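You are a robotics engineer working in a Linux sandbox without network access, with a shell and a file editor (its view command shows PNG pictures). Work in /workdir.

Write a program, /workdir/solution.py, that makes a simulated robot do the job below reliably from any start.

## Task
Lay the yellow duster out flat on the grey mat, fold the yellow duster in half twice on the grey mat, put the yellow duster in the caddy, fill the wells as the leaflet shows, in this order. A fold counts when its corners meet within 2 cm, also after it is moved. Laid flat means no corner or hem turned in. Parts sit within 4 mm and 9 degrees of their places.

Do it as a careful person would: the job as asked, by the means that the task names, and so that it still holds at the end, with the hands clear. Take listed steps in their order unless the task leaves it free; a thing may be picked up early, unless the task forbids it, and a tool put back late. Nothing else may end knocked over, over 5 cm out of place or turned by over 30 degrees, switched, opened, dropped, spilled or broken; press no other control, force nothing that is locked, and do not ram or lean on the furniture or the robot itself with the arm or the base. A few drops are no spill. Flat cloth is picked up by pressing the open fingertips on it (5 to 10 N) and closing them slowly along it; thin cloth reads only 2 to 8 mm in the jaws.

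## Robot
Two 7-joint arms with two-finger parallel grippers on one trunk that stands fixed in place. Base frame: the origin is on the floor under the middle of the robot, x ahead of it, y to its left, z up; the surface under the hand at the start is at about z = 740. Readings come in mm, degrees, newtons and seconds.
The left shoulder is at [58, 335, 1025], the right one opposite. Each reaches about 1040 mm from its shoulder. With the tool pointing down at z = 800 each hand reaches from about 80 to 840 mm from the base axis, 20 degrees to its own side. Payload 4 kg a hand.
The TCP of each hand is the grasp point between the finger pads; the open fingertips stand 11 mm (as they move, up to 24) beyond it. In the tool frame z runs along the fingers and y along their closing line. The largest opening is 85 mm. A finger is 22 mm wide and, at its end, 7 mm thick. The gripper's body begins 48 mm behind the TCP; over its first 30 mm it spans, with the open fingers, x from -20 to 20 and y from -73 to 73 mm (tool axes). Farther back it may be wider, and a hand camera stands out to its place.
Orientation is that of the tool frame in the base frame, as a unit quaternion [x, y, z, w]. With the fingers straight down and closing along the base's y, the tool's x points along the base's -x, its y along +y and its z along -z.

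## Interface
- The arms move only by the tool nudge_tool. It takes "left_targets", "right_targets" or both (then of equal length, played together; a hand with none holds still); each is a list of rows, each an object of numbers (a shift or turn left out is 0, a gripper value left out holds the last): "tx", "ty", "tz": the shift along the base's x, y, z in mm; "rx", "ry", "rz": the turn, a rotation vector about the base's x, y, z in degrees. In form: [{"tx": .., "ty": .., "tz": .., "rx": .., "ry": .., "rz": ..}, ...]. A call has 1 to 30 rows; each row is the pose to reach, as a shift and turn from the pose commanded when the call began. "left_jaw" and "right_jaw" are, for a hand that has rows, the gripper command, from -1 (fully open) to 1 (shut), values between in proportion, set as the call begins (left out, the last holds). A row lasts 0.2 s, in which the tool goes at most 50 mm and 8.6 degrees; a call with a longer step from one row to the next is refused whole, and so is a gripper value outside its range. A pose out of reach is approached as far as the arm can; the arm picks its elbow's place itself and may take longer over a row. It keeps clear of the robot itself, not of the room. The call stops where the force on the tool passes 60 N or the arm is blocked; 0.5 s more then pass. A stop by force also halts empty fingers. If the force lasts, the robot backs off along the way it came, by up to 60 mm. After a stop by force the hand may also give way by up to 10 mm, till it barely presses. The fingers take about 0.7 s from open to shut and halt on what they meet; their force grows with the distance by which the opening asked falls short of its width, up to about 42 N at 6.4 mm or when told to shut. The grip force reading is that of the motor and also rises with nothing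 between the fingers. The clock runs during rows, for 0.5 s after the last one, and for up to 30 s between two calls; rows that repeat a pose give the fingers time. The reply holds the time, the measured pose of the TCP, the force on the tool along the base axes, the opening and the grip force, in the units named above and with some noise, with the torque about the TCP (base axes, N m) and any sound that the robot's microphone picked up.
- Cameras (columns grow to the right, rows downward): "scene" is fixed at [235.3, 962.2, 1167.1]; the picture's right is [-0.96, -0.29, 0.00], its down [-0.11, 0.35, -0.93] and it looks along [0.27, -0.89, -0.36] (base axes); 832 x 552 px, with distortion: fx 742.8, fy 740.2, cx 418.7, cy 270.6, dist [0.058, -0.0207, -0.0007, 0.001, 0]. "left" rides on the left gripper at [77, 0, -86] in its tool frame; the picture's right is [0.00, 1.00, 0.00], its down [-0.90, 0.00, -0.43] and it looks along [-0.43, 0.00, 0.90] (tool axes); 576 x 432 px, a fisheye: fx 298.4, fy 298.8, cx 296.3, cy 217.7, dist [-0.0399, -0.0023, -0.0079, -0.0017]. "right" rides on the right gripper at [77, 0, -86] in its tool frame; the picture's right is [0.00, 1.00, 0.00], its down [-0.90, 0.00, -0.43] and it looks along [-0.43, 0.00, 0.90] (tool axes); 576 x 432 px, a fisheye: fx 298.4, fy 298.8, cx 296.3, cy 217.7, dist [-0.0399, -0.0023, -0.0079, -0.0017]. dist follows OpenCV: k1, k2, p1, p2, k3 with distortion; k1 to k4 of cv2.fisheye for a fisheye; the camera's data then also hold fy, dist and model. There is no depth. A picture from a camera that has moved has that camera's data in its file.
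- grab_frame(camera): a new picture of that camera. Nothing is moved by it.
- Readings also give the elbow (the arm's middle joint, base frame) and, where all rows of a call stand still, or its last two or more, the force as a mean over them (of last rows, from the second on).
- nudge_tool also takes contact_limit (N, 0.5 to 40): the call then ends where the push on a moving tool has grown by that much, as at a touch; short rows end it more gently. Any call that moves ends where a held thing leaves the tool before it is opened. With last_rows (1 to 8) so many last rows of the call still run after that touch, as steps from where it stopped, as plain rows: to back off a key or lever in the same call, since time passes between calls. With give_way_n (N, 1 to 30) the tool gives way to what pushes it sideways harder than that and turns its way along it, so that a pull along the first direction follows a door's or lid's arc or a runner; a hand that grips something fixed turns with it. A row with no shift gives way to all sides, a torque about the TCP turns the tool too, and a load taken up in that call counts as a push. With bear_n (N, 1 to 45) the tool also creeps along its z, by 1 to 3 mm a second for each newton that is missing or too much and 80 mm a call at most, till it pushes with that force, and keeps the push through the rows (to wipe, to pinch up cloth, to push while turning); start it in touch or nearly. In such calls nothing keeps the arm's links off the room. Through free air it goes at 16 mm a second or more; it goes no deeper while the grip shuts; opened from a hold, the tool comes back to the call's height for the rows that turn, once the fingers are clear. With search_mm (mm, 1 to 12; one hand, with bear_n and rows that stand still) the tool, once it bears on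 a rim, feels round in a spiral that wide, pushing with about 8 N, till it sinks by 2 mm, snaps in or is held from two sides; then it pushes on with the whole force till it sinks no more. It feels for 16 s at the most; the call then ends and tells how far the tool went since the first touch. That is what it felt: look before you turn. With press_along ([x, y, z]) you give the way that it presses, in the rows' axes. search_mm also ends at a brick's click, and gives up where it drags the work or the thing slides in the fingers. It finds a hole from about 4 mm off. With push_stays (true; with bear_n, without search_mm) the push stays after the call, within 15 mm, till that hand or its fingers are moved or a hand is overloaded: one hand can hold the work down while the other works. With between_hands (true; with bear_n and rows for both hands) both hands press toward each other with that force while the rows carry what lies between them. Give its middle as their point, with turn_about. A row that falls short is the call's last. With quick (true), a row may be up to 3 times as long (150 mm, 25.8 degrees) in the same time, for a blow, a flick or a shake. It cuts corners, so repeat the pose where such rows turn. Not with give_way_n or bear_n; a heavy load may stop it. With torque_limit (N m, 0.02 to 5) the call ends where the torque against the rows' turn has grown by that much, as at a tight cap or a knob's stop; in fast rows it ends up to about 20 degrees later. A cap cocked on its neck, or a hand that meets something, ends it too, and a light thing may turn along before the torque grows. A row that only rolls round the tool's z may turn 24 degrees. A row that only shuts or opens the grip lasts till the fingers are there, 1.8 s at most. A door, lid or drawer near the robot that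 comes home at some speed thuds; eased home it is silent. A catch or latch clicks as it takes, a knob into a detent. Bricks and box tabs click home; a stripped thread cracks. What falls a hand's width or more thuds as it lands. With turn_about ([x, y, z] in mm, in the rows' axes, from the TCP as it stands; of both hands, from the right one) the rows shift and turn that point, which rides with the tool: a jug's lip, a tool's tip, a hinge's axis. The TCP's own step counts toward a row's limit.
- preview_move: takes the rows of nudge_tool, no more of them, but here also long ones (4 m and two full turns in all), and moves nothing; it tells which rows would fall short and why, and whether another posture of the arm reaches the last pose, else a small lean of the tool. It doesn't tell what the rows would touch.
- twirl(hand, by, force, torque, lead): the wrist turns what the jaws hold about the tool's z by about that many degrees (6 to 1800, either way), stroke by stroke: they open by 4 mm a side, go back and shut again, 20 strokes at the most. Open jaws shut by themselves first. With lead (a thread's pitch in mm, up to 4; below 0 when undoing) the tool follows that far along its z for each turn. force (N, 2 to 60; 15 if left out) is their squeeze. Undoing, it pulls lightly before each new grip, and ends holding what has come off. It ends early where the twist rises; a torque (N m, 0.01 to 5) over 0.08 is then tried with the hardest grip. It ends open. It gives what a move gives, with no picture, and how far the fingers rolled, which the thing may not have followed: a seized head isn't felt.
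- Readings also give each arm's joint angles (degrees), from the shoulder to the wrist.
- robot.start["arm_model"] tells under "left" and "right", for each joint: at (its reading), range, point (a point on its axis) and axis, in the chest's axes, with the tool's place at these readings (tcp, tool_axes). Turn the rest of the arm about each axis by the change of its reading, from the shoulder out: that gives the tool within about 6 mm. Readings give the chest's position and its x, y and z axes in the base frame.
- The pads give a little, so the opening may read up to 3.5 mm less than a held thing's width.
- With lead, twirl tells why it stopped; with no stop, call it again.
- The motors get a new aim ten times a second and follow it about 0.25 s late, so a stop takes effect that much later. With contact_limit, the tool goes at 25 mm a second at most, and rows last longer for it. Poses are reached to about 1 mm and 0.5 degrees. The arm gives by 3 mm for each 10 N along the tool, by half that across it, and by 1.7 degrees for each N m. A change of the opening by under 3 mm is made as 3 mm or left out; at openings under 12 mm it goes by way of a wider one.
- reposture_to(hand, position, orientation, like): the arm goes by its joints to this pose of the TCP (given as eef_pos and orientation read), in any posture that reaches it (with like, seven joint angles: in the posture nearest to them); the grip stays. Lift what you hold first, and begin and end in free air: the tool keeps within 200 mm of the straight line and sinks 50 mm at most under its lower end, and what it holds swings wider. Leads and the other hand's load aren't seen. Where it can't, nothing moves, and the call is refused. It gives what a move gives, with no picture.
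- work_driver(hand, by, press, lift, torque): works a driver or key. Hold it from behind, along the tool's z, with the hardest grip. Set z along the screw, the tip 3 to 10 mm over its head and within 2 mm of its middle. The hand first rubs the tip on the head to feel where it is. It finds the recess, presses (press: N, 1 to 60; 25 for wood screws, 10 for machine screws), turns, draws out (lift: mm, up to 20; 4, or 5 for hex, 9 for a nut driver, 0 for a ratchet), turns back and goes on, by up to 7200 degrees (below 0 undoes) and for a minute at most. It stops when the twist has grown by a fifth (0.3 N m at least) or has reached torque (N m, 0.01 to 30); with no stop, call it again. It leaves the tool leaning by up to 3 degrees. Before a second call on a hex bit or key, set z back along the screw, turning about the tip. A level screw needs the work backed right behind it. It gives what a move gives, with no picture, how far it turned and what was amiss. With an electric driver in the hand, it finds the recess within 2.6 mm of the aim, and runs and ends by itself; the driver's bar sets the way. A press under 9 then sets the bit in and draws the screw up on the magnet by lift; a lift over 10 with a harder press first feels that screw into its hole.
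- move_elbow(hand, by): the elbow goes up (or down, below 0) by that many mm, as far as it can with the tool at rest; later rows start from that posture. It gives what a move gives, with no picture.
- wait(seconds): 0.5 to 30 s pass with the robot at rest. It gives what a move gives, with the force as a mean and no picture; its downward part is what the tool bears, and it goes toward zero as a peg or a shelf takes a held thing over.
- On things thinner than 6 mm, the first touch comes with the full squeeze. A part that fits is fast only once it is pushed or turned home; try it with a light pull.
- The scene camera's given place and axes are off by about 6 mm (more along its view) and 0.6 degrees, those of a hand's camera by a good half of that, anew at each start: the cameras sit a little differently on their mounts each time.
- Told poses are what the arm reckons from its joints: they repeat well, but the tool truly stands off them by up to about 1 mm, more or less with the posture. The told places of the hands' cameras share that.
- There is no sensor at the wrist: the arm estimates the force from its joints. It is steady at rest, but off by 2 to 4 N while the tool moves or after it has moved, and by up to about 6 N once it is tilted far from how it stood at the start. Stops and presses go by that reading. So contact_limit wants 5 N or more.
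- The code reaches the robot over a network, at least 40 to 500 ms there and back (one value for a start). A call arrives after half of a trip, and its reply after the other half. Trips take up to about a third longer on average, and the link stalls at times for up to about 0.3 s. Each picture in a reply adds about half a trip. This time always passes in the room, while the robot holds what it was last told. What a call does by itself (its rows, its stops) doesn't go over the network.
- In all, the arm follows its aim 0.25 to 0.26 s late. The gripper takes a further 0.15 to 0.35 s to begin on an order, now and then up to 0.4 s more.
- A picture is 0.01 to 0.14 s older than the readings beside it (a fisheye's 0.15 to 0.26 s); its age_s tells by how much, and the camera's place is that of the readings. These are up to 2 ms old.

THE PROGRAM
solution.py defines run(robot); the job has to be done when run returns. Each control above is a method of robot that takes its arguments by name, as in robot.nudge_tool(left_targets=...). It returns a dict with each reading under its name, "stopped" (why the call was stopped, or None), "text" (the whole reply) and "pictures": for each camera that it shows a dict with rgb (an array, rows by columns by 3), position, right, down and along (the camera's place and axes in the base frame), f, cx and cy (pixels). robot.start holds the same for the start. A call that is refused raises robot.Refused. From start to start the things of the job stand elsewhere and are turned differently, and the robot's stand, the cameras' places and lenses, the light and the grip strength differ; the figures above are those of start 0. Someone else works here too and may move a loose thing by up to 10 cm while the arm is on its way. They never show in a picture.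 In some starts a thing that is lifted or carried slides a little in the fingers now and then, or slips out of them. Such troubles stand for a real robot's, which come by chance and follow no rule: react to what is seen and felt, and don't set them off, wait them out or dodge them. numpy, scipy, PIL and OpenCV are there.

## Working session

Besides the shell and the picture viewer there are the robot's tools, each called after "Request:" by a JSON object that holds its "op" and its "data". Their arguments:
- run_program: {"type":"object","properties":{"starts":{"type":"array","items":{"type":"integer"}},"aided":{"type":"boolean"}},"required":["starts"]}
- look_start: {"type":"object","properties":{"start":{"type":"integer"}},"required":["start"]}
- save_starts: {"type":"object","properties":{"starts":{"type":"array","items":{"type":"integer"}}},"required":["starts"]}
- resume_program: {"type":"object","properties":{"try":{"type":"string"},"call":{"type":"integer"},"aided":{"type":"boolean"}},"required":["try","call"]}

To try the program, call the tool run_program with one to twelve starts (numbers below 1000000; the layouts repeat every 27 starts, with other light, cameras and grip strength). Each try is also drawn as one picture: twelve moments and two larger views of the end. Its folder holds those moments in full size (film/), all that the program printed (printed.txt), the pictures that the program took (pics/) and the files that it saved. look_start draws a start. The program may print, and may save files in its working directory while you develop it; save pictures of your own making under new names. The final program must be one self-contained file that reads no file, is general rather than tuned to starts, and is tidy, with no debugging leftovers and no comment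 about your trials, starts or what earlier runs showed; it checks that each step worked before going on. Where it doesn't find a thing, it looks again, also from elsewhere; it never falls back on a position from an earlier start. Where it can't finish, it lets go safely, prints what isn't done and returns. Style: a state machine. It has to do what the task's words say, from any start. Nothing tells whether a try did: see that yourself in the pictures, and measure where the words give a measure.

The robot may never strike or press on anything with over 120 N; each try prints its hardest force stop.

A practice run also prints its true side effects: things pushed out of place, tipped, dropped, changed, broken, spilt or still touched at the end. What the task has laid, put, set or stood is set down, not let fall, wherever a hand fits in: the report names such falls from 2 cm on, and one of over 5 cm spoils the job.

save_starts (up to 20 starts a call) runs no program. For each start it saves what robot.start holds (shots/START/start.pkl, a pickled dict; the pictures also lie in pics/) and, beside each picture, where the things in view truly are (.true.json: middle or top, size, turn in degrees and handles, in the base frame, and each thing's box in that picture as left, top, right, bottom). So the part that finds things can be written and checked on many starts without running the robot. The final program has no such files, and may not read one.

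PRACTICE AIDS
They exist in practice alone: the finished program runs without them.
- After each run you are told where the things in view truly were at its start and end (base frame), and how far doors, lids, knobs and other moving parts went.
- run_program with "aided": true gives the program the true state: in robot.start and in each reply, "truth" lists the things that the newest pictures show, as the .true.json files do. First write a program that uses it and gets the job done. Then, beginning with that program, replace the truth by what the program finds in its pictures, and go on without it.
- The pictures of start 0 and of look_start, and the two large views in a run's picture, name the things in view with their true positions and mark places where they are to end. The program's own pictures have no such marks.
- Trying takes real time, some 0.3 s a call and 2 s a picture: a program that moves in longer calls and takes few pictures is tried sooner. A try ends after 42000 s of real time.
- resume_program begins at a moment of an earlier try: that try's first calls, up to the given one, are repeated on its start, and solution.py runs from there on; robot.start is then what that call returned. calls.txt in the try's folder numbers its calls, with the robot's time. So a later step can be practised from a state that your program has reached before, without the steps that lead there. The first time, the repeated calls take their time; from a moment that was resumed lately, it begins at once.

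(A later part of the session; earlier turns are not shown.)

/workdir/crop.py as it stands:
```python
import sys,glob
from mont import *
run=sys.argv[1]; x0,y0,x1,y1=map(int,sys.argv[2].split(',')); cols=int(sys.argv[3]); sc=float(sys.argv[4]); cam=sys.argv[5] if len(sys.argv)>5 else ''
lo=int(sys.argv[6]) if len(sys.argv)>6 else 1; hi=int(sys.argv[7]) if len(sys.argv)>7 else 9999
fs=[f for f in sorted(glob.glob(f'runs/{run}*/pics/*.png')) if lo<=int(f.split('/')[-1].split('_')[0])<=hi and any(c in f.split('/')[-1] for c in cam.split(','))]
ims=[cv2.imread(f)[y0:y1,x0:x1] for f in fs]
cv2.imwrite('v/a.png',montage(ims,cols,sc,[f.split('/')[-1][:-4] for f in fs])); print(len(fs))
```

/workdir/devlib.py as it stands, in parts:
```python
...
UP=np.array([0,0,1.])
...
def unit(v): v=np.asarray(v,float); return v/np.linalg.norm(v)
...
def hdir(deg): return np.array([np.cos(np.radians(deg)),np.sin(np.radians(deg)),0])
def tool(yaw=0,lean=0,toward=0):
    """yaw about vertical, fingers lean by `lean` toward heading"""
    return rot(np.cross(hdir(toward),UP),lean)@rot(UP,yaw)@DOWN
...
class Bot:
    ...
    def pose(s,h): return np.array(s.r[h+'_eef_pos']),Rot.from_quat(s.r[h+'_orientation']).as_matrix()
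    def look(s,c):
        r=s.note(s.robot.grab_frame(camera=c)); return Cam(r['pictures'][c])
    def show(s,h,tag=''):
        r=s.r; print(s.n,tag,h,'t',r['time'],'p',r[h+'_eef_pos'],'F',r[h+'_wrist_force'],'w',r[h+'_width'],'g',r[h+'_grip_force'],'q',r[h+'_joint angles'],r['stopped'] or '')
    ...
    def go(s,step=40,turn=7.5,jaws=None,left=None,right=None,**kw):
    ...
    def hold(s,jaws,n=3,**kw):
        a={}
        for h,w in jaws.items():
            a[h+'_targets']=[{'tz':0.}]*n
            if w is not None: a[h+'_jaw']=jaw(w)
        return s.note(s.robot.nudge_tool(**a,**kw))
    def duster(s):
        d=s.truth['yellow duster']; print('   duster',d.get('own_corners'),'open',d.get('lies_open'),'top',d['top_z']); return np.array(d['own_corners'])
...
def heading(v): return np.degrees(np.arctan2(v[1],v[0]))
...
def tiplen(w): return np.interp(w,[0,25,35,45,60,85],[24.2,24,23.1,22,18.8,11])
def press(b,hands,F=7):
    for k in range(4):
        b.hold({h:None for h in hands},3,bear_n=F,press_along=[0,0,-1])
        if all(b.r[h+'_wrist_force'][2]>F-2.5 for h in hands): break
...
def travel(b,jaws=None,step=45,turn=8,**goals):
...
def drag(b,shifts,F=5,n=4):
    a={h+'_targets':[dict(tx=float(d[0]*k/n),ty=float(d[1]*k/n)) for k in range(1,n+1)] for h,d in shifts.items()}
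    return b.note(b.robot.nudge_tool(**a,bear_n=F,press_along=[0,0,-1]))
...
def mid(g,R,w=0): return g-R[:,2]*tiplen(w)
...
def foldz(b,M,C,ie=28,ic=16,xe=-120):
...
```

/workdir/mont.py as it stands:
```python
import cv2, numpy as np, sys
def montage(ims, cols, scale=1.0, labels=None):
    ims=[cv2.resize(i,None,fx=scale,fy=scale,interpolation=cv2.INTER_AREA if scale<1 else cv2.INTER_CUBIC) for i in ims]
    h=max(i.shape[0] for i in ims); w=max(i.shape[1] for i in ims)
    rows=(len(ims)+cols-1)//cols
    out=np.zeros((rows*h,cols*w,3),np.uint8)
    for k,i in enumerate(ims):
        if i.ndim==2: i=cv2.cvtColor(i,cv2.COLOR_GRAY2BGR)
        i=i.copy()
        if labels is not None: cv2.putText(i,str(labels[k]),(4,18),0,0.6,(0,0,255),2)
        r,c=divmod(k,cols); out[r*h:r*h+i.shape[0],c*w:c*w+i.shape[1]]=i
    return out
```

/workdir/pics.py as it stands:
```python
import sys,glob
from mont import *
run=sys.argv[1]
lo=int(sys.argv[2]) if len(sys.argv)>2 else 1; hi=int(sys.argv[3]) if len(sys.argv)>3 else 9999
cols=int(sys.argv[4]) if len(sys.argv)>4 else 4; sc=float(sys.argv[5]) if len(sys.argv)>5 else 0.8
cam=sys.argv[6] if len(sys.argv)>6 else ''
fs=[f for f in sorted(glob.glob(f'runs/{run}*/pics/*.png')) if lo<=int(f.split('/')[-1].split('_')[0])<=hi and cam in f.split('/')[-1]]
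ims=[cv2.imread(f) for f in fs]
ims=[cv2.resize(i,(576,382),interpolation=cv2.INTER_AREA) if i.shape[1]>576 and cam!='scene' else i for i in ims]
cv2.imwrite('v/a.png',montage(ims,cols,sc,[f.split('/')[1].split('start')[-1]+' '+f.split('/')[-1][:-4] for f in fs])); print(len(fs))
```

View /workdir/v/a.png

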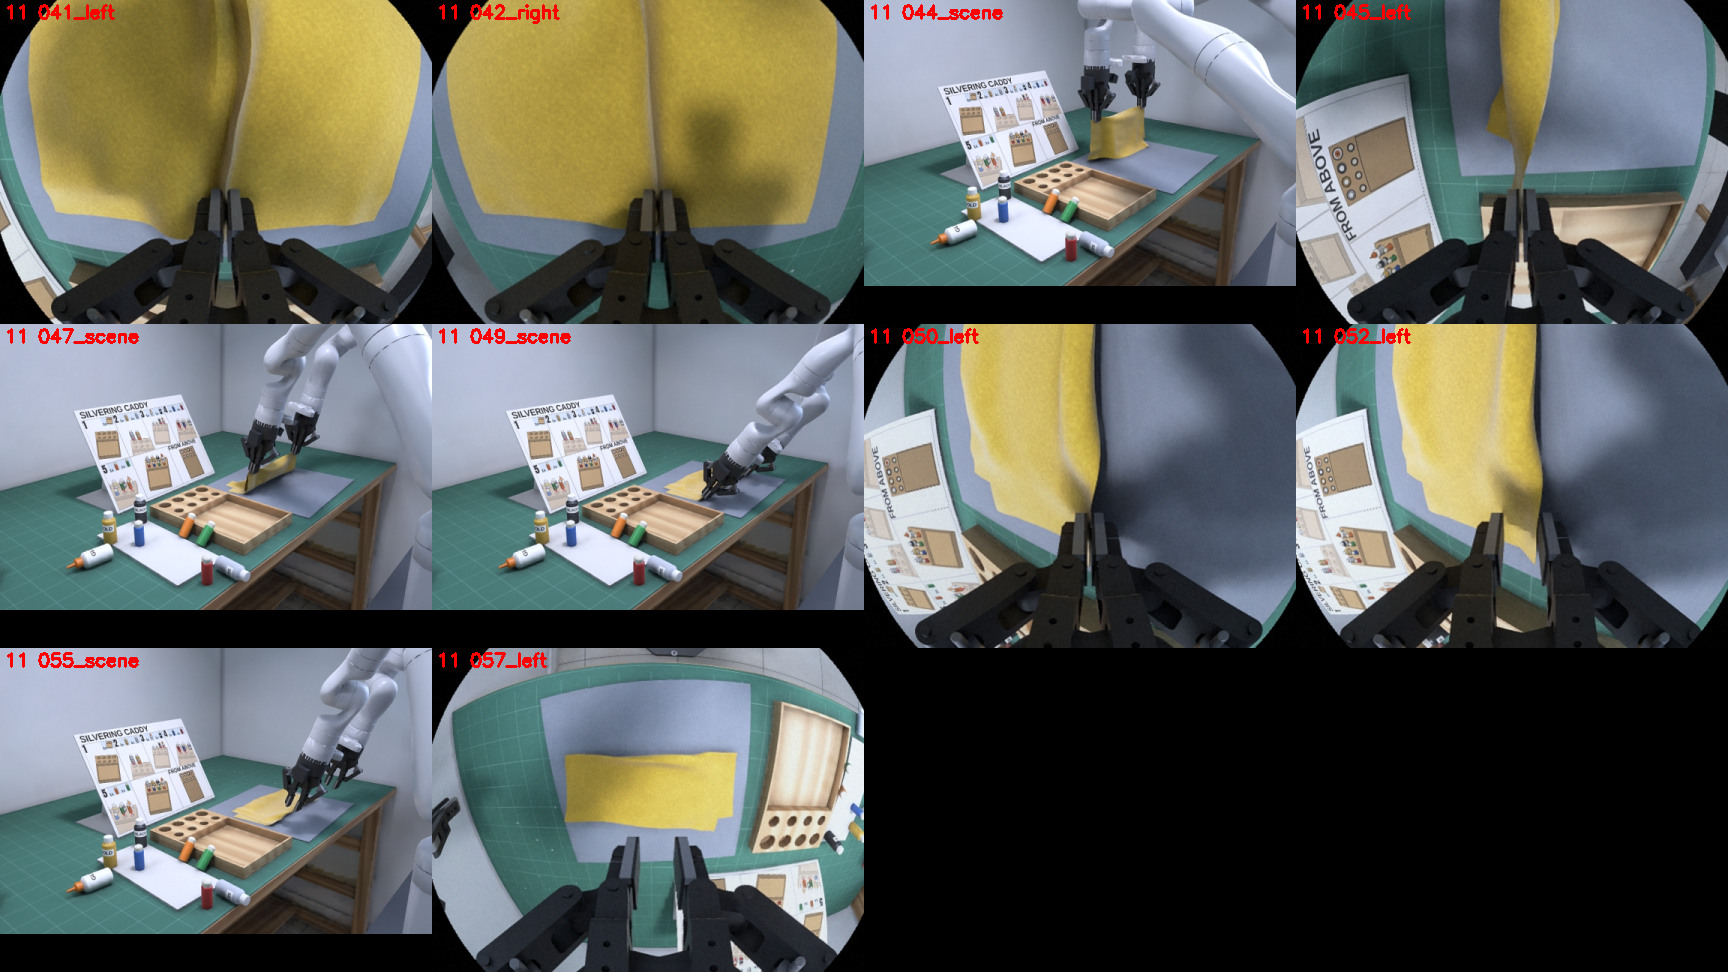

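```bash
cd /workdir; cat >> devlib.py <<'E'
def padedge(p,R,w,out):
    """TCP that puts the tip edge of the pad lying toward `out` at p"""
    y=R[:,1]*np.sign(R[:,1]@out); return p-R[:,2]*tiplen(w)-y*w/2
E
cat > solution.py <<'E'
import sys; sys.path.insert(0,'/workdir')
from devlib import *
def run(robot):
    b=Bot(robot); b.hold({'left':None},1); b.look('left')
    M=np.array(b.truth['grey mat']['centre']); C=b.duster()
    ey=unit((C[1]+C[2]-C[0]-C[3])*[1,1,0]); ex=np.cross(ey,UP); yw=heading(ex)
    E=(C[0]+C[3])/2+ex*80; E[2]=744; h='right'; w=60; lam=6
    R=tool(yw+180,lam,yw+90)
    at=lambda y,z: (padedge(E+ey*y+UP*z,R,w,-ey),R)
    travel(b,left=(E+[0,400,150],tool(90,35,-90)),right=at(-10,60),jaws={h:w})
    b.go(right=at(-10,3)); press(b,[h],5); b.show(h); b.look(h)
    drag(b,{h:ey*10},5); b.show(h); b.look(h); b.duster()
    drag(b,{h:ey*6},5); b.show(h); b.look(h); b.duster()
    for y,z in ((9,6),(15,14),(30,16),(40,5)):
        b.go(right=at(y,z),step=3); b.look(h); b.duster()
E
```

```text
(no output)
```

Request:
{"op": "resume_program", "data": {"try": "017_start11", "call": 46, "aided": true}}

```text
start 11: the program ran to its end; ended at 98 s after 18 calls; force stops 0; side effects: none; picture: runs/025_start11/film.png
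truly, at the start (base frame, mm): yellow duster middle [735.0, -456.0, 741.0], its own corners [[940.0, -536.0, 741.0], [815.0, -261.0, 742.0], [538.0, -385.0, 741.0], [680.0, -540.0, 749.0]], 98% lying open; grey mat top [595.0, -100.0, 744.0], turned -86.0 degrees; caddy top [531.0, 220.0, 746.0], turned -90.0 degrees; caddy middle [580.0, 220.0, 755.0], turned -90.0 degrees; silver paint bottle middle [399.0, 395.0, 755.0], turned -94.0 degrees; gold paint bottle middle [690.0, 477.0, 783.0], turned -159.0 degrees; black paint bottle middle [715.0, 368.0, 783.0], turned -123.0 degrees; white glue bottle middle [648.0, 558.0, 757.0], turned -7.0 degrees; red paint dauber middle [423.0, 445.0, 770.0], turned -60.0 degrees; blue paint dauber middle [628.0, 443.0, 776.0], turned 170.0 degrees; green paint dauber middle [520.0, 338.0, 769.0], turned 103.0 degrees; orange paint dauber middle [580.0, 337.0, 770.0], turned 56.0 degrees; grey mat middle [595.0, -100.0, 742.0], turned -86.0 degrees; bottle board middle [595.0, 422.0, 743.0], turned -93.0 degrees
truly, at the end (base frame, mm): yellow duster middle [539.0, -103.0, 747.0], its own corners [[472.0, -257.0, 745.0], [469.0, 41.0, 745.0], [469.0, 40.0, 746.0], [477.0, -257.0, 746.0]], 50% lying open; grey mat top [595.0, -100.0, 744.0], turned -86.0 degrees; caddy top [531.0, 220.0, 746.0], turned -90.0 degrees; caddy middle [580.0, 220.0, 755.0], turned -90.0 degrees; silver paint bottle middle [399.0, 395.0, 755.0], turned -94.0 degrees; gold paint bottle middle [690.0, 477.0, 783.0], turned -159.0 degrees; black paint bottle middle [715.0, 368.0, 783.0], turned -123.0 degrees; white glue bottle middle [648.0, 558.0, 757.0], turned -7.0 degrees; red paint dauber middle [423.0, 445.0, 770.0], turned -60.0 degrees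; blue paint dauber middle [628.0, 443.0, 776.0], turned 170.0 degrees; green paint dauber middle [520.0, 338.0, 769.0], turned 103.0 degrees; orange paint dauber middle [580.0, 337.0, 770.0], turned 56.0 degrees; grey mat middle [595.0, -100.0, 742.0], turned -86.0 degrees; bottle board middle [595.0, 422.0, 743.0], turned -93.0 degrees; caddy leaflet middle [908.0, 171.0, 873.0], turned -87.0 degrees
   duster [[471.0, -258.0, 745.0], [469.0, 41.0, 745.0], [469.0, 40.0, 746.0], [475.0, -259.0, 746.0]] open 0.51 top 762.0
5  right t 85.2 p [552.8, -238.7, 766.1] F [-0.9, -0.4, 2.7] w 60.3 g 0.6 q [5.9, 45.6, -1.4, 95.6, -7.6, 38.4, 0.1] 
7  right t 87.2 p [553.4, -232.2, 765.7] F [0.4, -3.9, 2.6] w 60.9 g 2.1 q [7.2, 45.7, -1.0, 95.4, -7.5, 38.4, -1.1] 
   duster [[471.0, -258.0, 744.0], [469.0, 41.0, 744.0], [469.0, 40.0, 745.0], [475.0, -259.0, 745.0]] open 0.51 top 762.0
9  right t 89.1 p [553.5, -228.0, 765.3] F [1.1, -5.7, 7.5] w 61.2 g 4.4 q [8.1, 45.9, -0.5, 95.2, -7.4, 38.5, -2.0] 
   duster [[471.0, -258.0, 744.0], [469.0, 41.0, 744.0], [469.0, 40.0, 745.0], [475.0, -259.0, 745.0]] open 0.51 top 762.0
   duster [[472.0, -257.0, 745.0], [469.0, 41.0, 745.0], [469.0, 40.0, 746.0], [478.0, -257.0, 746.0]] open 0.5 top 762.0
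   duster [[472.0, -257.0, 745.0], [469.0, 41.0, 745.0], [469.0, 40.0, 746.0], [477.0, -257.0, 746.0]] open 0.5 top 762.0
   duster [[472.0, -257.0, 745.0], [469.0, 41.0, 745.0], [469.0, 40.0, 746.0], [477.0, -257.0, 746.0]] open 0.5 top 762.0
   duster [[472.0, -257.0, 745.0], [469.0, 41.0, 745.0], [469.0, 40.0, 746.0], [477.0, -257.0, 746.0]] open 0.5 top 762.0
```

```bash
cd /workdir; python crop.py 025 120,60,480,380 4 1.2 right 63
```

```text
7
```

View /workdir/v/a.png

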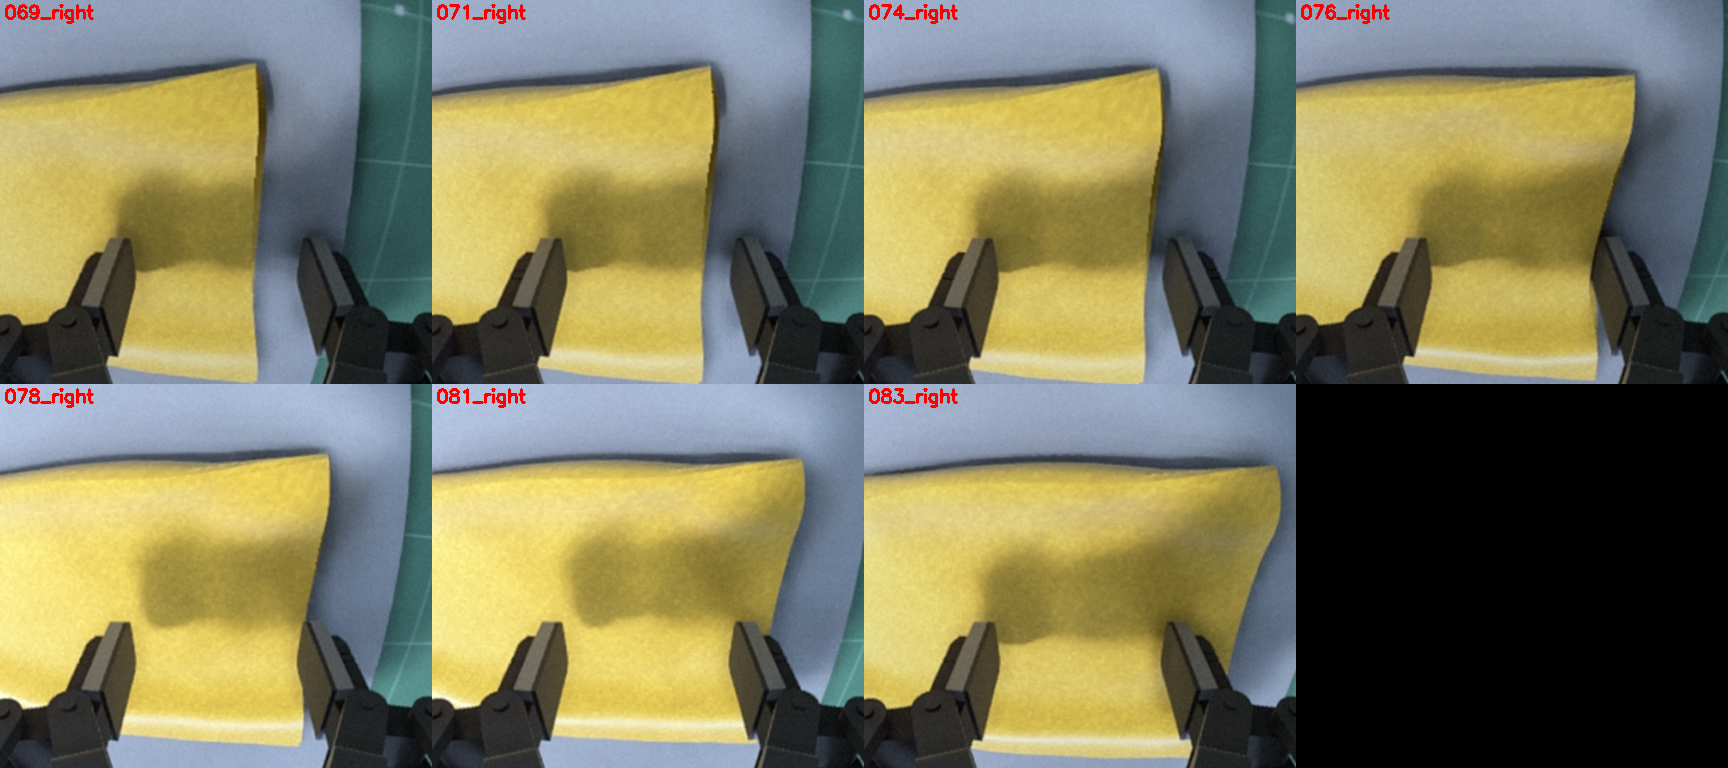

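```bash
cd /workdir; python - <<'E'
import cv2
from mont import *
a=cv2.imread('runs/022_start11/pics/049_left.png')[60:320,90:350]
b=cv2.imread('runs/021_start11/pics/099_left.png')[90:420,110:500]
c=cv2.imread('runs/024_start11/pics/050_left.png')[60:320,90:350]
cv2.imwrite('v/a.png',montage([a,b[60:320,0:260],c],3,2.4))
E
cat > solution.py <<'E'
import sys; sys.path.insert(0,'/workdir')
from devlib import *
def run(robot):
    b=Bot(robot); b.hold({'left':None},1); b.look('left')
    M=np.array(b.truth['grey mat']['centre']); C=b.duster()
    ex=unit((C[0]+C[1]-C[2]-C[3])*[1,1,0]); ey=np.cross(UP,ex); yw=heading(ex)
    foldz(b,M-ey*36,C)
E
```

```text
(no output)
```

View /workdir/v/a.png

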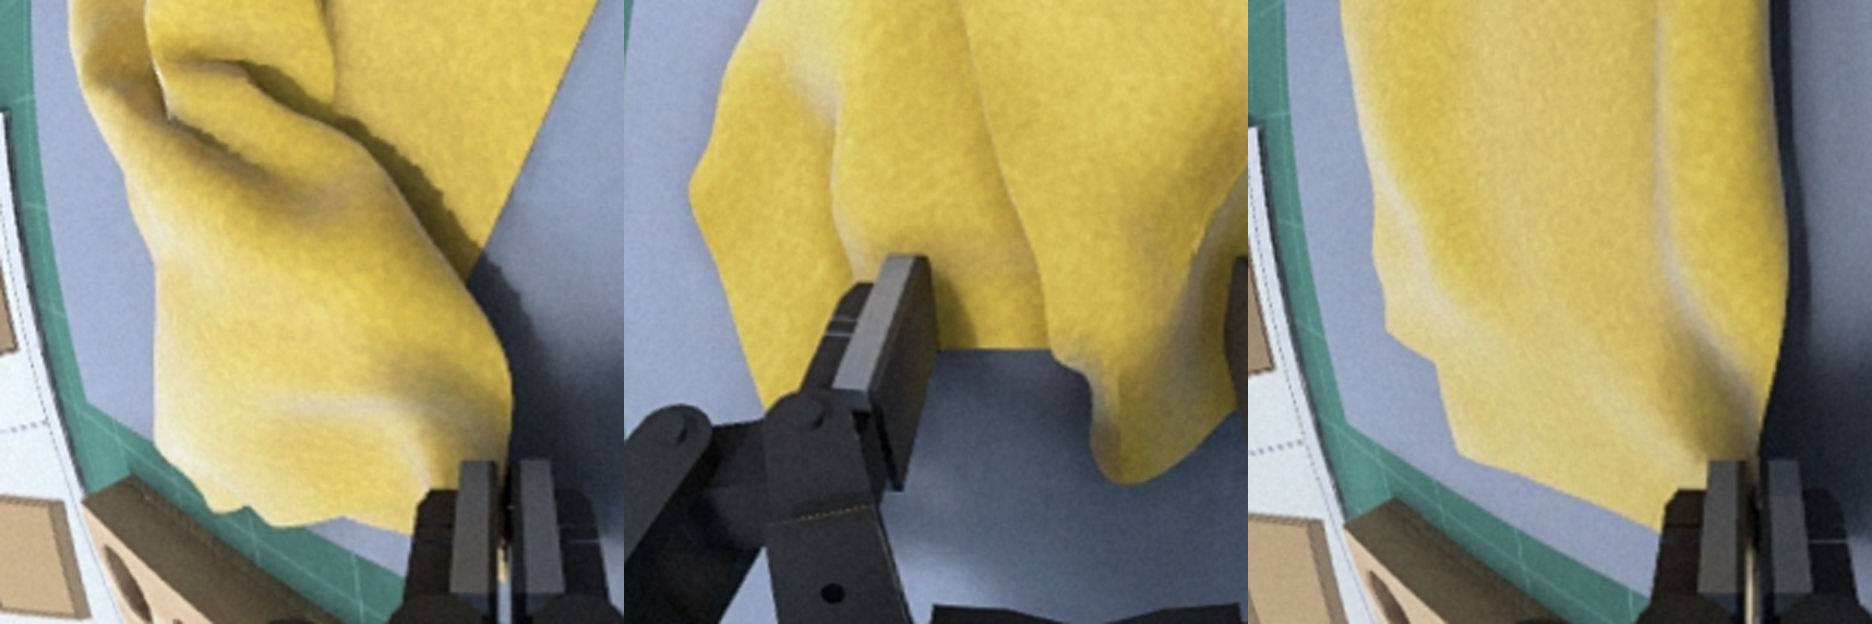

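Request:
{"op": "resume_program", "data": {"try": "013_start11", "call": 23, "aided": true}}

```text
start 11: the program ran to its end; ended at 79 s after 24 calls; force stops 0; side effects: none; picture: runs/026_start11/film.png
truly, at the start (base frame, mm): yellow duster middle [735.0, -456.0, 741.0], its own corners [[940.0, -536.0, 741.0], [815.0, -261.0, 742.0], [538.0, -385.0, 741.0], [680.0, -540.0, 749.0]], 98% lying open; grey mat top [595.0, -100.0, 744.0], turned -86.0 degrees; caddy top [531.0, 220.0, 746.0], turned -90.0 degrees; caddy middle [580.0, 220.0, 755.0], turned -90.0 degrees; silver paint bottle middle [399.0, 395.0, 755.0], turned -94.0 degrees; gold paint bottle middle [690.0, 477.0, 783.0], turned -159.0 degrees; black paint bottle middle [715.0, 368.0, 783.0], turned -123.0 degrees; white glue bottle middle [648.0, 558.0, 757.0], turned -7.0 degrees; red paint dauber middle [423.0, 445.0, 770.0], turned -60.0 degrees; blue paint dauber middle [628.0, 443.0, 776.0], turned 170.0 degrees; green paint dauber middle [520.0, 338.0, 769.0], turned 103.0 degrees; orange paint dauber middle [580.0, 337.0, 770.0], turned 56.0 degrees; grey mat middle [595.0, -100.0, 742.0], turned -86.0 degrees; bottle board middle [595.0, 422.0, 743.0], turned -93.0 degrees
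truly, at the end (base frame, mm): yellow duster middle [540.0, -138.0, 747.0], its own corners [[474.0, -293.0, 745.0], [469.0, 7.0, 745.0], [455.0, -1.0, 745.0], [477.0, -291.0, 746.0]], 50% lying open; grey mat top [595.0, -100.0, 744.0], turned -86.0 degrees; caddy top [531.0, 220.0, 746.0], turned -90.0 degrees; caddy middle [580.0, 220.0, 755.0], turned -90.0 degrees; silver paint bottle middle [399.0, 395.0, 755.0], turned -94.0 degrees; gold paint bottle middle [690.0, 477.0, 783.0], turned -159.0 degrees; black paint bottle middle [715.0, 368.0, 783.0], turned -123.0 degrees; white glue bottle middle [648.0, 558.0, 757.0], turned -7.0 degrees; red paint dauber middle [423.0, 445.0, 770.0], turned -60.0 degrees; blue paint dauber middle [628.0, 443.0, 776.0], turned 170.0 degrees; green paint dauber middle [520.0, 338.0, 769.0], turned 103.0 degrees; orange paint dauber middle [580.0, 337.0, 770.0], turned 56.0 degrees; grey mat middle [595.0, -100.0, 742.0], turned -86.0 degrees
   duster [[754.0, -247.0, 745.0], [736.0, 54.0, 746.0], [439.0, 46.0, 745.0], [454.0, -250.0, 745.0]] open 1.0 top 749.0
5 bear left t 48.5 p [467.8, 29.8, 767.9] F [-1.1, 2.2, 8.3] w 37.5 g 1.4 q [35.4, 46.2, -1.3, 93.4, 1.5, 40.6, 51.8] 
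5 bear right t 48.5 p [481.9, -233.4, 767.7] F [-1.1, 0.0, 9.2] w 37.5 g 1.2 q [2.2, 41.5, -15.3, 108.4, 18.7, 32.6, 61.2] 
6 close left t 54.4 p [468.4, 29.5, 769.2] F [0.9, 0.3, 6.7] w 2.4 g 9.9 q [35.4, 45.9, -1.3, 93.6, 1.5, 40.3, 51.8] 
6 close right t 54.4 p [482.7, -233.1, 769.4] F [0.1, -1.0, 9.2] w 2.1 g 13.7 q [2.7, 41.2, -14.9, 108.5, 19.0, 32.4, 60.7] 
   duster [[481.0, -292.0, 755.0], [464.0, 3.0, 755.0], [458.0, 11.0, 998.0], [463.0, -287.0, 999.0]] open 0.07 top 1027.0
   duster [[474.0, -293.0, 745.0], [469.0, 6.0, 745.0], [655.0, 15.0, 825.0], [659.0, -284.0, 824.0]] open 0.65 top 853.0
   duster [[473.0, -293.0, 745.0], [469.0, 7.0, 746.0], [505.0, 6.0, 747.0], [509.0, -292.0, 745.0]] open 0.47 top 769.0
18 open left t 73.2 p [502.6, -8.7, 767.9] F [4.4, -0.3, 6.7] w 40.8 g 1.2 q [37.6, 50.7, 0.3, 82.3, -0.1, 46.7, 51.1] 
18 open right t 73.2 p [506.3, -277.2, 768.0] F [1.5, 1.4, 7.3] w 40.5 g 0.4 q [-4.0, 42.7, -16.1, 105.6, 19.9, 34.1, 66.4] 
   duster [[474.0, -293.0, 744.0], [469.0, 7.0, 744.0], [472.0, 7.0, 745.0], [477.0, -293.0, 748.0]] open 0.48 top 762.0
folded   duster [[474.0, -293.0, 745.0], [469.0, 7.0, 745.0], [455.0, -1.0, 745.0], [477.0, -291.0, 746.0]] open 0.5 top 760.0
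```

```bash
cd /workdir; python pics.py 026 48 999 3 0.9; tail -12 runs/026_start11/calls.txt
```

```text
6
36 68.2 s nudge_tool
37 68.4 s grab_frame
38 68.8 s grab_frame
39 70.3 s nudge_tool
40 71.6 s nudge_tool
41 73.2 s nudge_tool
42 73.4 s grab_frame
43 73.8 s grab_frame
44 75.1 s nudge_tool
45 75.3 s grab_frame
46 79.0 s nudge_tool
47 79.2 s grab_frame
```

View /workdir/v/a.png

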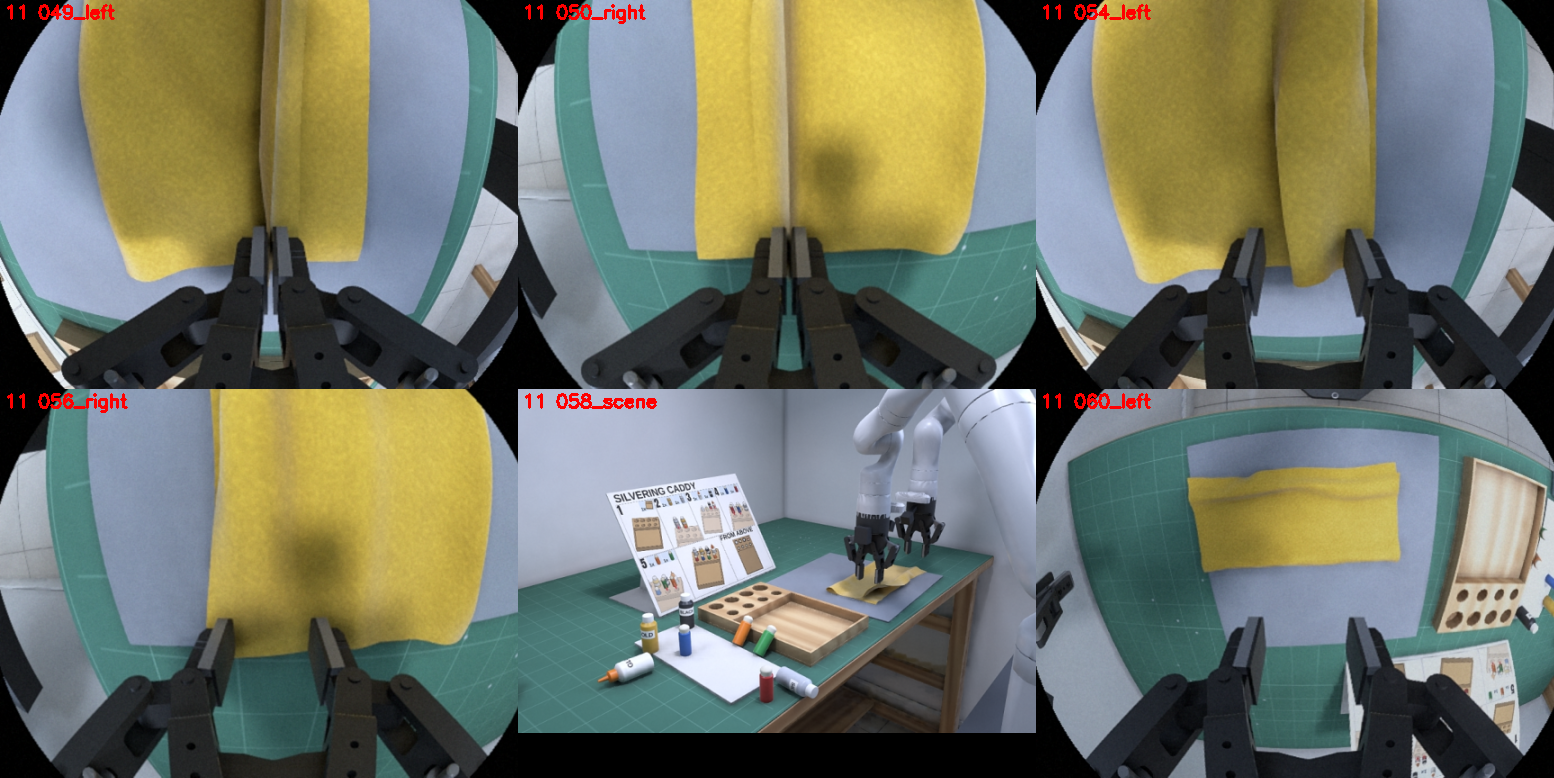

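```bash
cd /workdir; cat > solution.py <<'E'
import sys; sys.path.insert(0,'/workdir')
from devlib import *
def run(robot):
    b=Bot(robot); b.hold({'left':None},1); b.look('left')
    M=np.array(b.truth['grey mat']['centre']); C=b.duster()
    ey=hdir(94); ex=np.cross(ey,UP); yw=heading(ex)
    E=M-ey*180+ex*((C[0]-M)@ex+70); E[2]=744; h='right'; w=60; lam=12
    R=tool(yw+180,lam,yw+90)
    at=lambda y,z: (padedge(E+ey*y+UP*z,R,w,-ey),R)
    travel(b,left=(E+[0,400,150],tool(90,35,-90)),right=at(-22,60),jaws={h:w})
    b.go(right=at(-22,0)); press(b,[h],5); b.show(h); print(at(-22,-2)[0])
    b.go(right=[at(-22,2),at(-22,-1.5)],step=2); b.show(h); b.look(h)
    for y,z in ((-8,-1.5),(-2,-1.5),(1,6),(8,14),(20,18),(32,10)):
        b.go(right=at(y,z),step=3); b.show(h); b.look(h); b.duster()
E
```

```text
(no output)
```

Request:
{"op": "resume_program", "data": {"try": "026_start11", "call": 47, "aided": true}}

```text
start 11: the program ran to its end; ended at 101 s after 19 calls; force stops 0; side effects: none; picture: runs/027_start11/film.png
truly, at the start (base frame, mm): yellow duster middle [735.0, -456.0, 741.0], its own corners [[940.0, -536.0, 741.0], [815.0, -261.0, 742.0], [538.0, -385.0, 741.0], [680.0, -540.0, 749.0]], 98% lying open; grey mat top [595.0, -100.0, 744.0], turned -86.0 degrees; caddy top [531.0, 220.0, 746.0], turned -90.0 degrees; caddy middle [580.0, 220.0, 755.0], turned -90.0 degrees; silver paint bottle middle [399.0, 395.0, 755.0], turned -94.0 degrees; gold paint bottle middle [690.0, 477.0, 783.0], turned -159.0 degrees; black paint bottle middle [715.0, 368.0, 783.0], turned -123.0 degrees; white glue bottle middle [648.0, 558.0, 757.0], turned -7.0 degrees; red paint dauber middle [423.0, 445.0, 770.0], turned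 -60.0 degrees; blue paint dauber middle [628.0, 443.0, 776.0], turned 170.0 degrees; green paint dauber middle [520.0, 338.0, 769.0], turned 103.0 degrees; orange paint dauber middle [580.0, 337.0, 770.0], turned 56.0 degrees; grey mat middle [595.0, -100.0, 742.0], turned -86.0 degrees; bottle board middle [595.0, 422.0, 743.0], turned -93.0 degrees
truly, at the end (base frame, mm): yellow duster middle [540.0, -138.0, 747.0], its own corners [[475.0, -293.0, 745.0], [469.0, 7.0, 745.0], [455.0, -1.0, 745.0], [478.0, -291.0, 746.0]], 50% lying open; grey mat top [595.0, -100.0, 744.0], turned -86.0 degrees; caddy top [531.0, 220.0, 746.0], turned -90.0 degrees; caddy middle [580.0, 220.0, 755.0], turned -90.0 degrees; silver paint bottle middle [399.0, 395.0, 755.0], turned -94.0 degrees; gold paint bottle middle [690.0, 477.0, 783.0], turned -159.0 degrees; black paint bottle middle [715.0, 368.0, 783.0], turned -123.0 degrees; white glue bottle middle [648.0, 558.0, 757.0], turned -7.0 degrees; red paint dauber middle [423.0, 445.0, 770.0], turned -60.0 degrees; blue paint dauber middle [628.0, 443.0, 776.0], turned 170.0 degrees; green paint dauber middle [520.0, 338.0, 769.0], turned 103.0 degrees; orange paint dauber middle [580.0, 337.0, 770.0], turned 56.0 degrees; grey mat middle [595.0, -100.0, 742.0], turned -86.0 degrees; bottle board middle [595.0, 422.0, 743.0], turned -93.0 degrees; caddy leaflet middle [908.0, 171.0, 873.0], turned -87.0 degrees
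   duster [[474.0, -293.0, 745.0], [469.0, 7.0, 745.0], [455.0, -1.0, 745.0], [477.0, -291.0, 746.0]] open 0.5 top 760.0
5  right t 86.8 p [543.1, -280.9, 765.1] F [-1.8, -2.2, 3.8] w 60.3 g 0.7 q [-5.3, 45.8, -5.7, 97.5, -12.1, 38.7, 14.8] 
[ 543.30456489 -280.61036079  766.62652562]
6  right t 88.5 p [543.5, -280.4, 765.7] F [-0.1, 0.0, 1.9] w 60.3 g 1.0 q [-6.0, 45.8, -6.2, 97.6, -12.4, 38.6, 15.4] 
8  right t 90.7 p [541.8, -265.9, 766.0] F [0.3, -2.9, -1.0] w 60.0 g 0.1 q [-4.3, 45.7, -6.2, 97.9, -12.7, 38.1, 14.0] 
   duster [[474.0, -293.0, 745.0], [469.0, 7.0, 745.0], [455.0, -1.0, 745.0], [477.0, -291.0, 746.0]] open 0.5 top 760.0
10  right t 92.2 p [541.9, -261.0, 766.6] F [-0.4, -0.9, -1.3] w 60.0 g 0.2 q [-3.3, 45.4, -5.9, 98.2, -12.6, 37.6, 13.2] 
   duster [[474.0, -293.0, 745.0], [469.0, 7.0, 745.0], [455.0, -1.0, 745.0], [477.0, -291.0, 746.0]] open 0.5 top 760.0
12  right t 93.9 p [541.5, -258.0, 774.2] F [-0.2, -0.7, -1.6] w 60.0 g 0.1 q [-2.9, 44.5, -5.9, 98.1, -12.6, 38.5, 12.6] 
   duster [[474.0, -293.0, 745.0], [469.0, 7.0, 745.0], [455.0, -1.0, 745.0], [478.0, -291.0, 746.0]] open 0.5 top 760.0
14  right t 95.8 p [541.3, -250.2, 783.1] F [-0.5, -0.8, 0.2] w 60.0 g 0.0 q [-2.1, 43.8, -5.8, 97.4, -12.6, 40.3, 11.6] 
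   duster [[475.0, -293.0, 745.0], [469.0, 7.0, 745.0], [455.0, -1.0, 745.0], [478.0, -291.0, 746.0]] open 0.5 top 760.0
16  right t 97.9 p [540.9, -239.3, 786.5] F [-0.2, -0.9, -0.7] w 60.0 g 0.0 q [-0.7, 43.4, -5.7, 97.3, -12.7, 40.4, 10.3] 
   duster [[475.0, -293.0, 745.0], [469.0, 7.0, 745.0], [455.0, -1.0, 745.0], [478.0, -291.0, 746.0]] open 0.5 top 760.0
18  right t 100.0 p [539.1, -226.3, 778.8] F [2.1, -0.2, -0.6] w 60.0 g 0.0 q [1.2, 44.0, -5.5, 98.0, -12.8, 38.6, 8.9] 
   duster [[475.0, -293.0, 745.0], [469.0, 7.0, 745.0], [455.0, -1.0, 745.0], [478.0, -291.0, 746.0]] open 0.5 top 760.0
```

```bash
cd /workdir; python crop.py 027 160,60,480,380 4 1.3 right 63
```

```text
7
```

View /workdir/v/a.png

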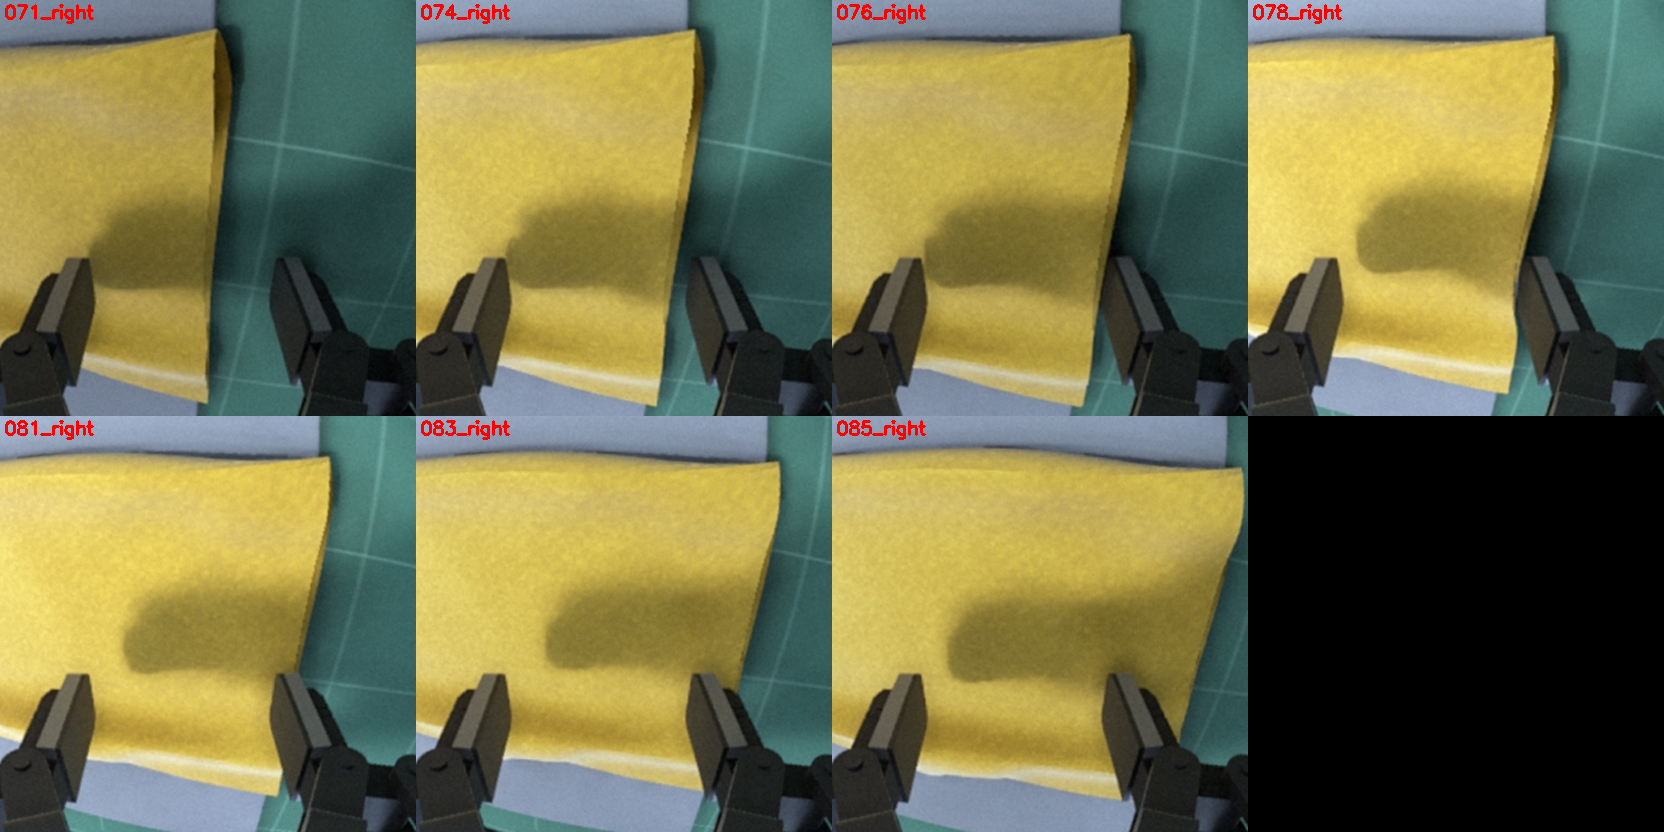

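```bash
cd /workdir; grep -n "9[5-8]\.. s" runs/020_start11/calls.txt; cat > solution.py <<'E'
import sys; sys.path.insert(0,'/workdir')
from devlib import *
def run(robot):
    b=Bot(robot); h='right'; b.hold({h:None},1); b.look(h); C=b.duster()
    ey=hdir(90.4); ex=np.cross(ey,UP); yw=heading(ex)
    p,R0=b.pose(h); g=p+R0[:,2]*24; g[2]=745; R=lambda l: tool(yw+180,l,yw-90)
    at=lambda y,z,l: (mid(g+ey*y+UP*z,R(l)),R(l))
    travel(b,left=([540,300,1000],tool(90,20,-90)))
    b.go(right=[at(5,35,5),at(40,60,15),at(90,65,25)],step=12,turn=5); b.look(h); b.look('scene'); b.duster()
    b.go(right=[at(150,55,35),at(195,30,40),at(210,10,40)],step=12,turn=5); b.look(h); b.look('scene'); b.duster(); b.show(h)
    b.hold({h:30},3); b.look(h); b.duster()
    b.go(right=[at(240,22,40),at(270,80,20)],step=12,turn=5); b.look('scene')
    travel(b,right=([540,-30,900],tool(180))); b.look(h); b.duster()
E
```

```text
60:60 96.8 s nudge_tool
61:61 97.0 s grab_frame
62:62 98.3 s nudge_tool
63:63 98.5 s grab_frame
64:64 98.9 s grab_frame
```

Request:
{"op": "resume_program", "data": {"try": "020_start11", "call": 59, "aided": true}}

```text
start 11: the program ran to its end; ended at 113 s after 15 calls; force stops 0; side effects: none; picture: runs/028_start11/film.png
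truly, at the start (base frame, mm): yellow duster middle [735.0, -456.0, 741.0], its own corners [[940.0, -536.0, 741.0], [815.0, -261.0, 742.0], [538.0, -385.0, 741.0], [680.0, -540.0, 749.0]], 98% lying open; grey mat top [595.0, -100.0, 744.0], turned -86.0 degrees; caddy top [531.0, 220.0, 746.0], turned -90.0 degrees; caddy middle [580.0, 220.0, 755.0], turned -90.0 degrees; silver paint bottle middle [399.0, 395.0, 755.0], turned -94.0 degrees; gold paint bottle middle [690.0, 477.0, 783.0], turned -159.0 degrees; black paint bottle middle [715.0, 368.0, 783.0], turned -123.0 degrees; white glue bottle middle [648.0, 558.0, 757.0], turned -7.0 degrees; red paint dauber middle [423.0, 445.0, 770.0], turned -60.0 degrees; blue paint dauber middle [628.0, 443.0, 776.0], turned 170.0 degrees; green paint dauber middle [520.0, 338.0, 769.0], turned 103.0 degrees; orange paint dauber middle [580.0, 337.0, 770.0], turned 56.0 degrees; grey mat middle [595.0, -100.0, 742.0], turned -86.0 degrees; bottle board middle [595.0, 422.0, 743.0], turned -93.0 degrees
truly, at the end (base frame, mm): yellow duster middle [539.0, -101.0, 746.0], its own corners [[472.0, -257.0, 745.0], [469.0, 42.0, 745.0], [462.0, 46.0, 745.0], [477.0, -252.0, 746.0]], 51% lying open; grey mat top [595.0, -100.0, 744.0], turned -86.0 degrees; caddy top [531.0, 220.0, 746.0], turned -90.0 degrees; caddy middle [580.0, 220.0, 755.0], turned -90.0 degrees; silver paint bottle middle [399.0, 395.0, 755.0], turned -94.0 degrees; gold paint bottle middle [690.0, 477.0, 783.0], turned -159.0 degrees; black paint bottle middle [715.0, 368.0, 783.0], turned -123.0 degrees; white glue bottle middle [648.0, 558.0, 757.0], turned -7.0 degrees; red paint dauber middle [423.0, 445.0, 770.0], turned -60.0 degrees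; blue paint dauber middle [628.0, 443.0, 776.0], turned 170.0 degrees; green paint dauber middle [520.0, 338.0, 769.0], turned 103.0 degrees; orange paint dauber middle [580.0, 337.0, 770.0], turned 56.0 degrees; grey mat middle [595.0, -100.0, 742.0], turned -86.0 degrees; bottle board middle [595.0, 422.0, 743.0], turned -93.0 degrees; caddy leaflet middle [908.0, 171.0, 873.0], turned -87.0 degrees
   duster [[473.0, -257.0, 745.0], [469.0, 41.0, 745.0], [470.0, 40.0, 747.0], [483.0, -250.0, 746.0]] open 0.5 top 763.0
   duster [[472.0, -257.0, 745.0], [469.0, 42.0, 745.0], [470.0, 40.0, 747.0], [477.0, -252.0, 746.0]] open 0.51 top 763.0
   duster [[472.0, -257.0, 745.0], [469.0, 42.0, 745.0], [469.0, 41.0, 746.0], [477.0, -252.0, 746.0]] open 0.51 top 762.0
9  right t 105.3 p [538.1, 11.0, 775.7] F [2.5, -0.4, 1.8] w 52.8 g 0.0 q [51.8, 80.7, 18.7, 24.5, 9.6, 104.1, -43.6] 
   duster [[472.0, -257.0, 745.0], [469.0, 42.0, 745.0], [471.0, 40.0, 747.0], [477.0, -252.0, 746.0]] open 0.5 top 763.0
   duster [[472.0, -257.0, 745.0], [469.0, 42.0, 745.0], [462.0, 46.0, 745.0], [477.0, -252.0, 746.0]] open 0.51 top 761.0
```

```bash
cd /workdir; python pics.py 028 76 999 4 0.8
```

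```text
9
```

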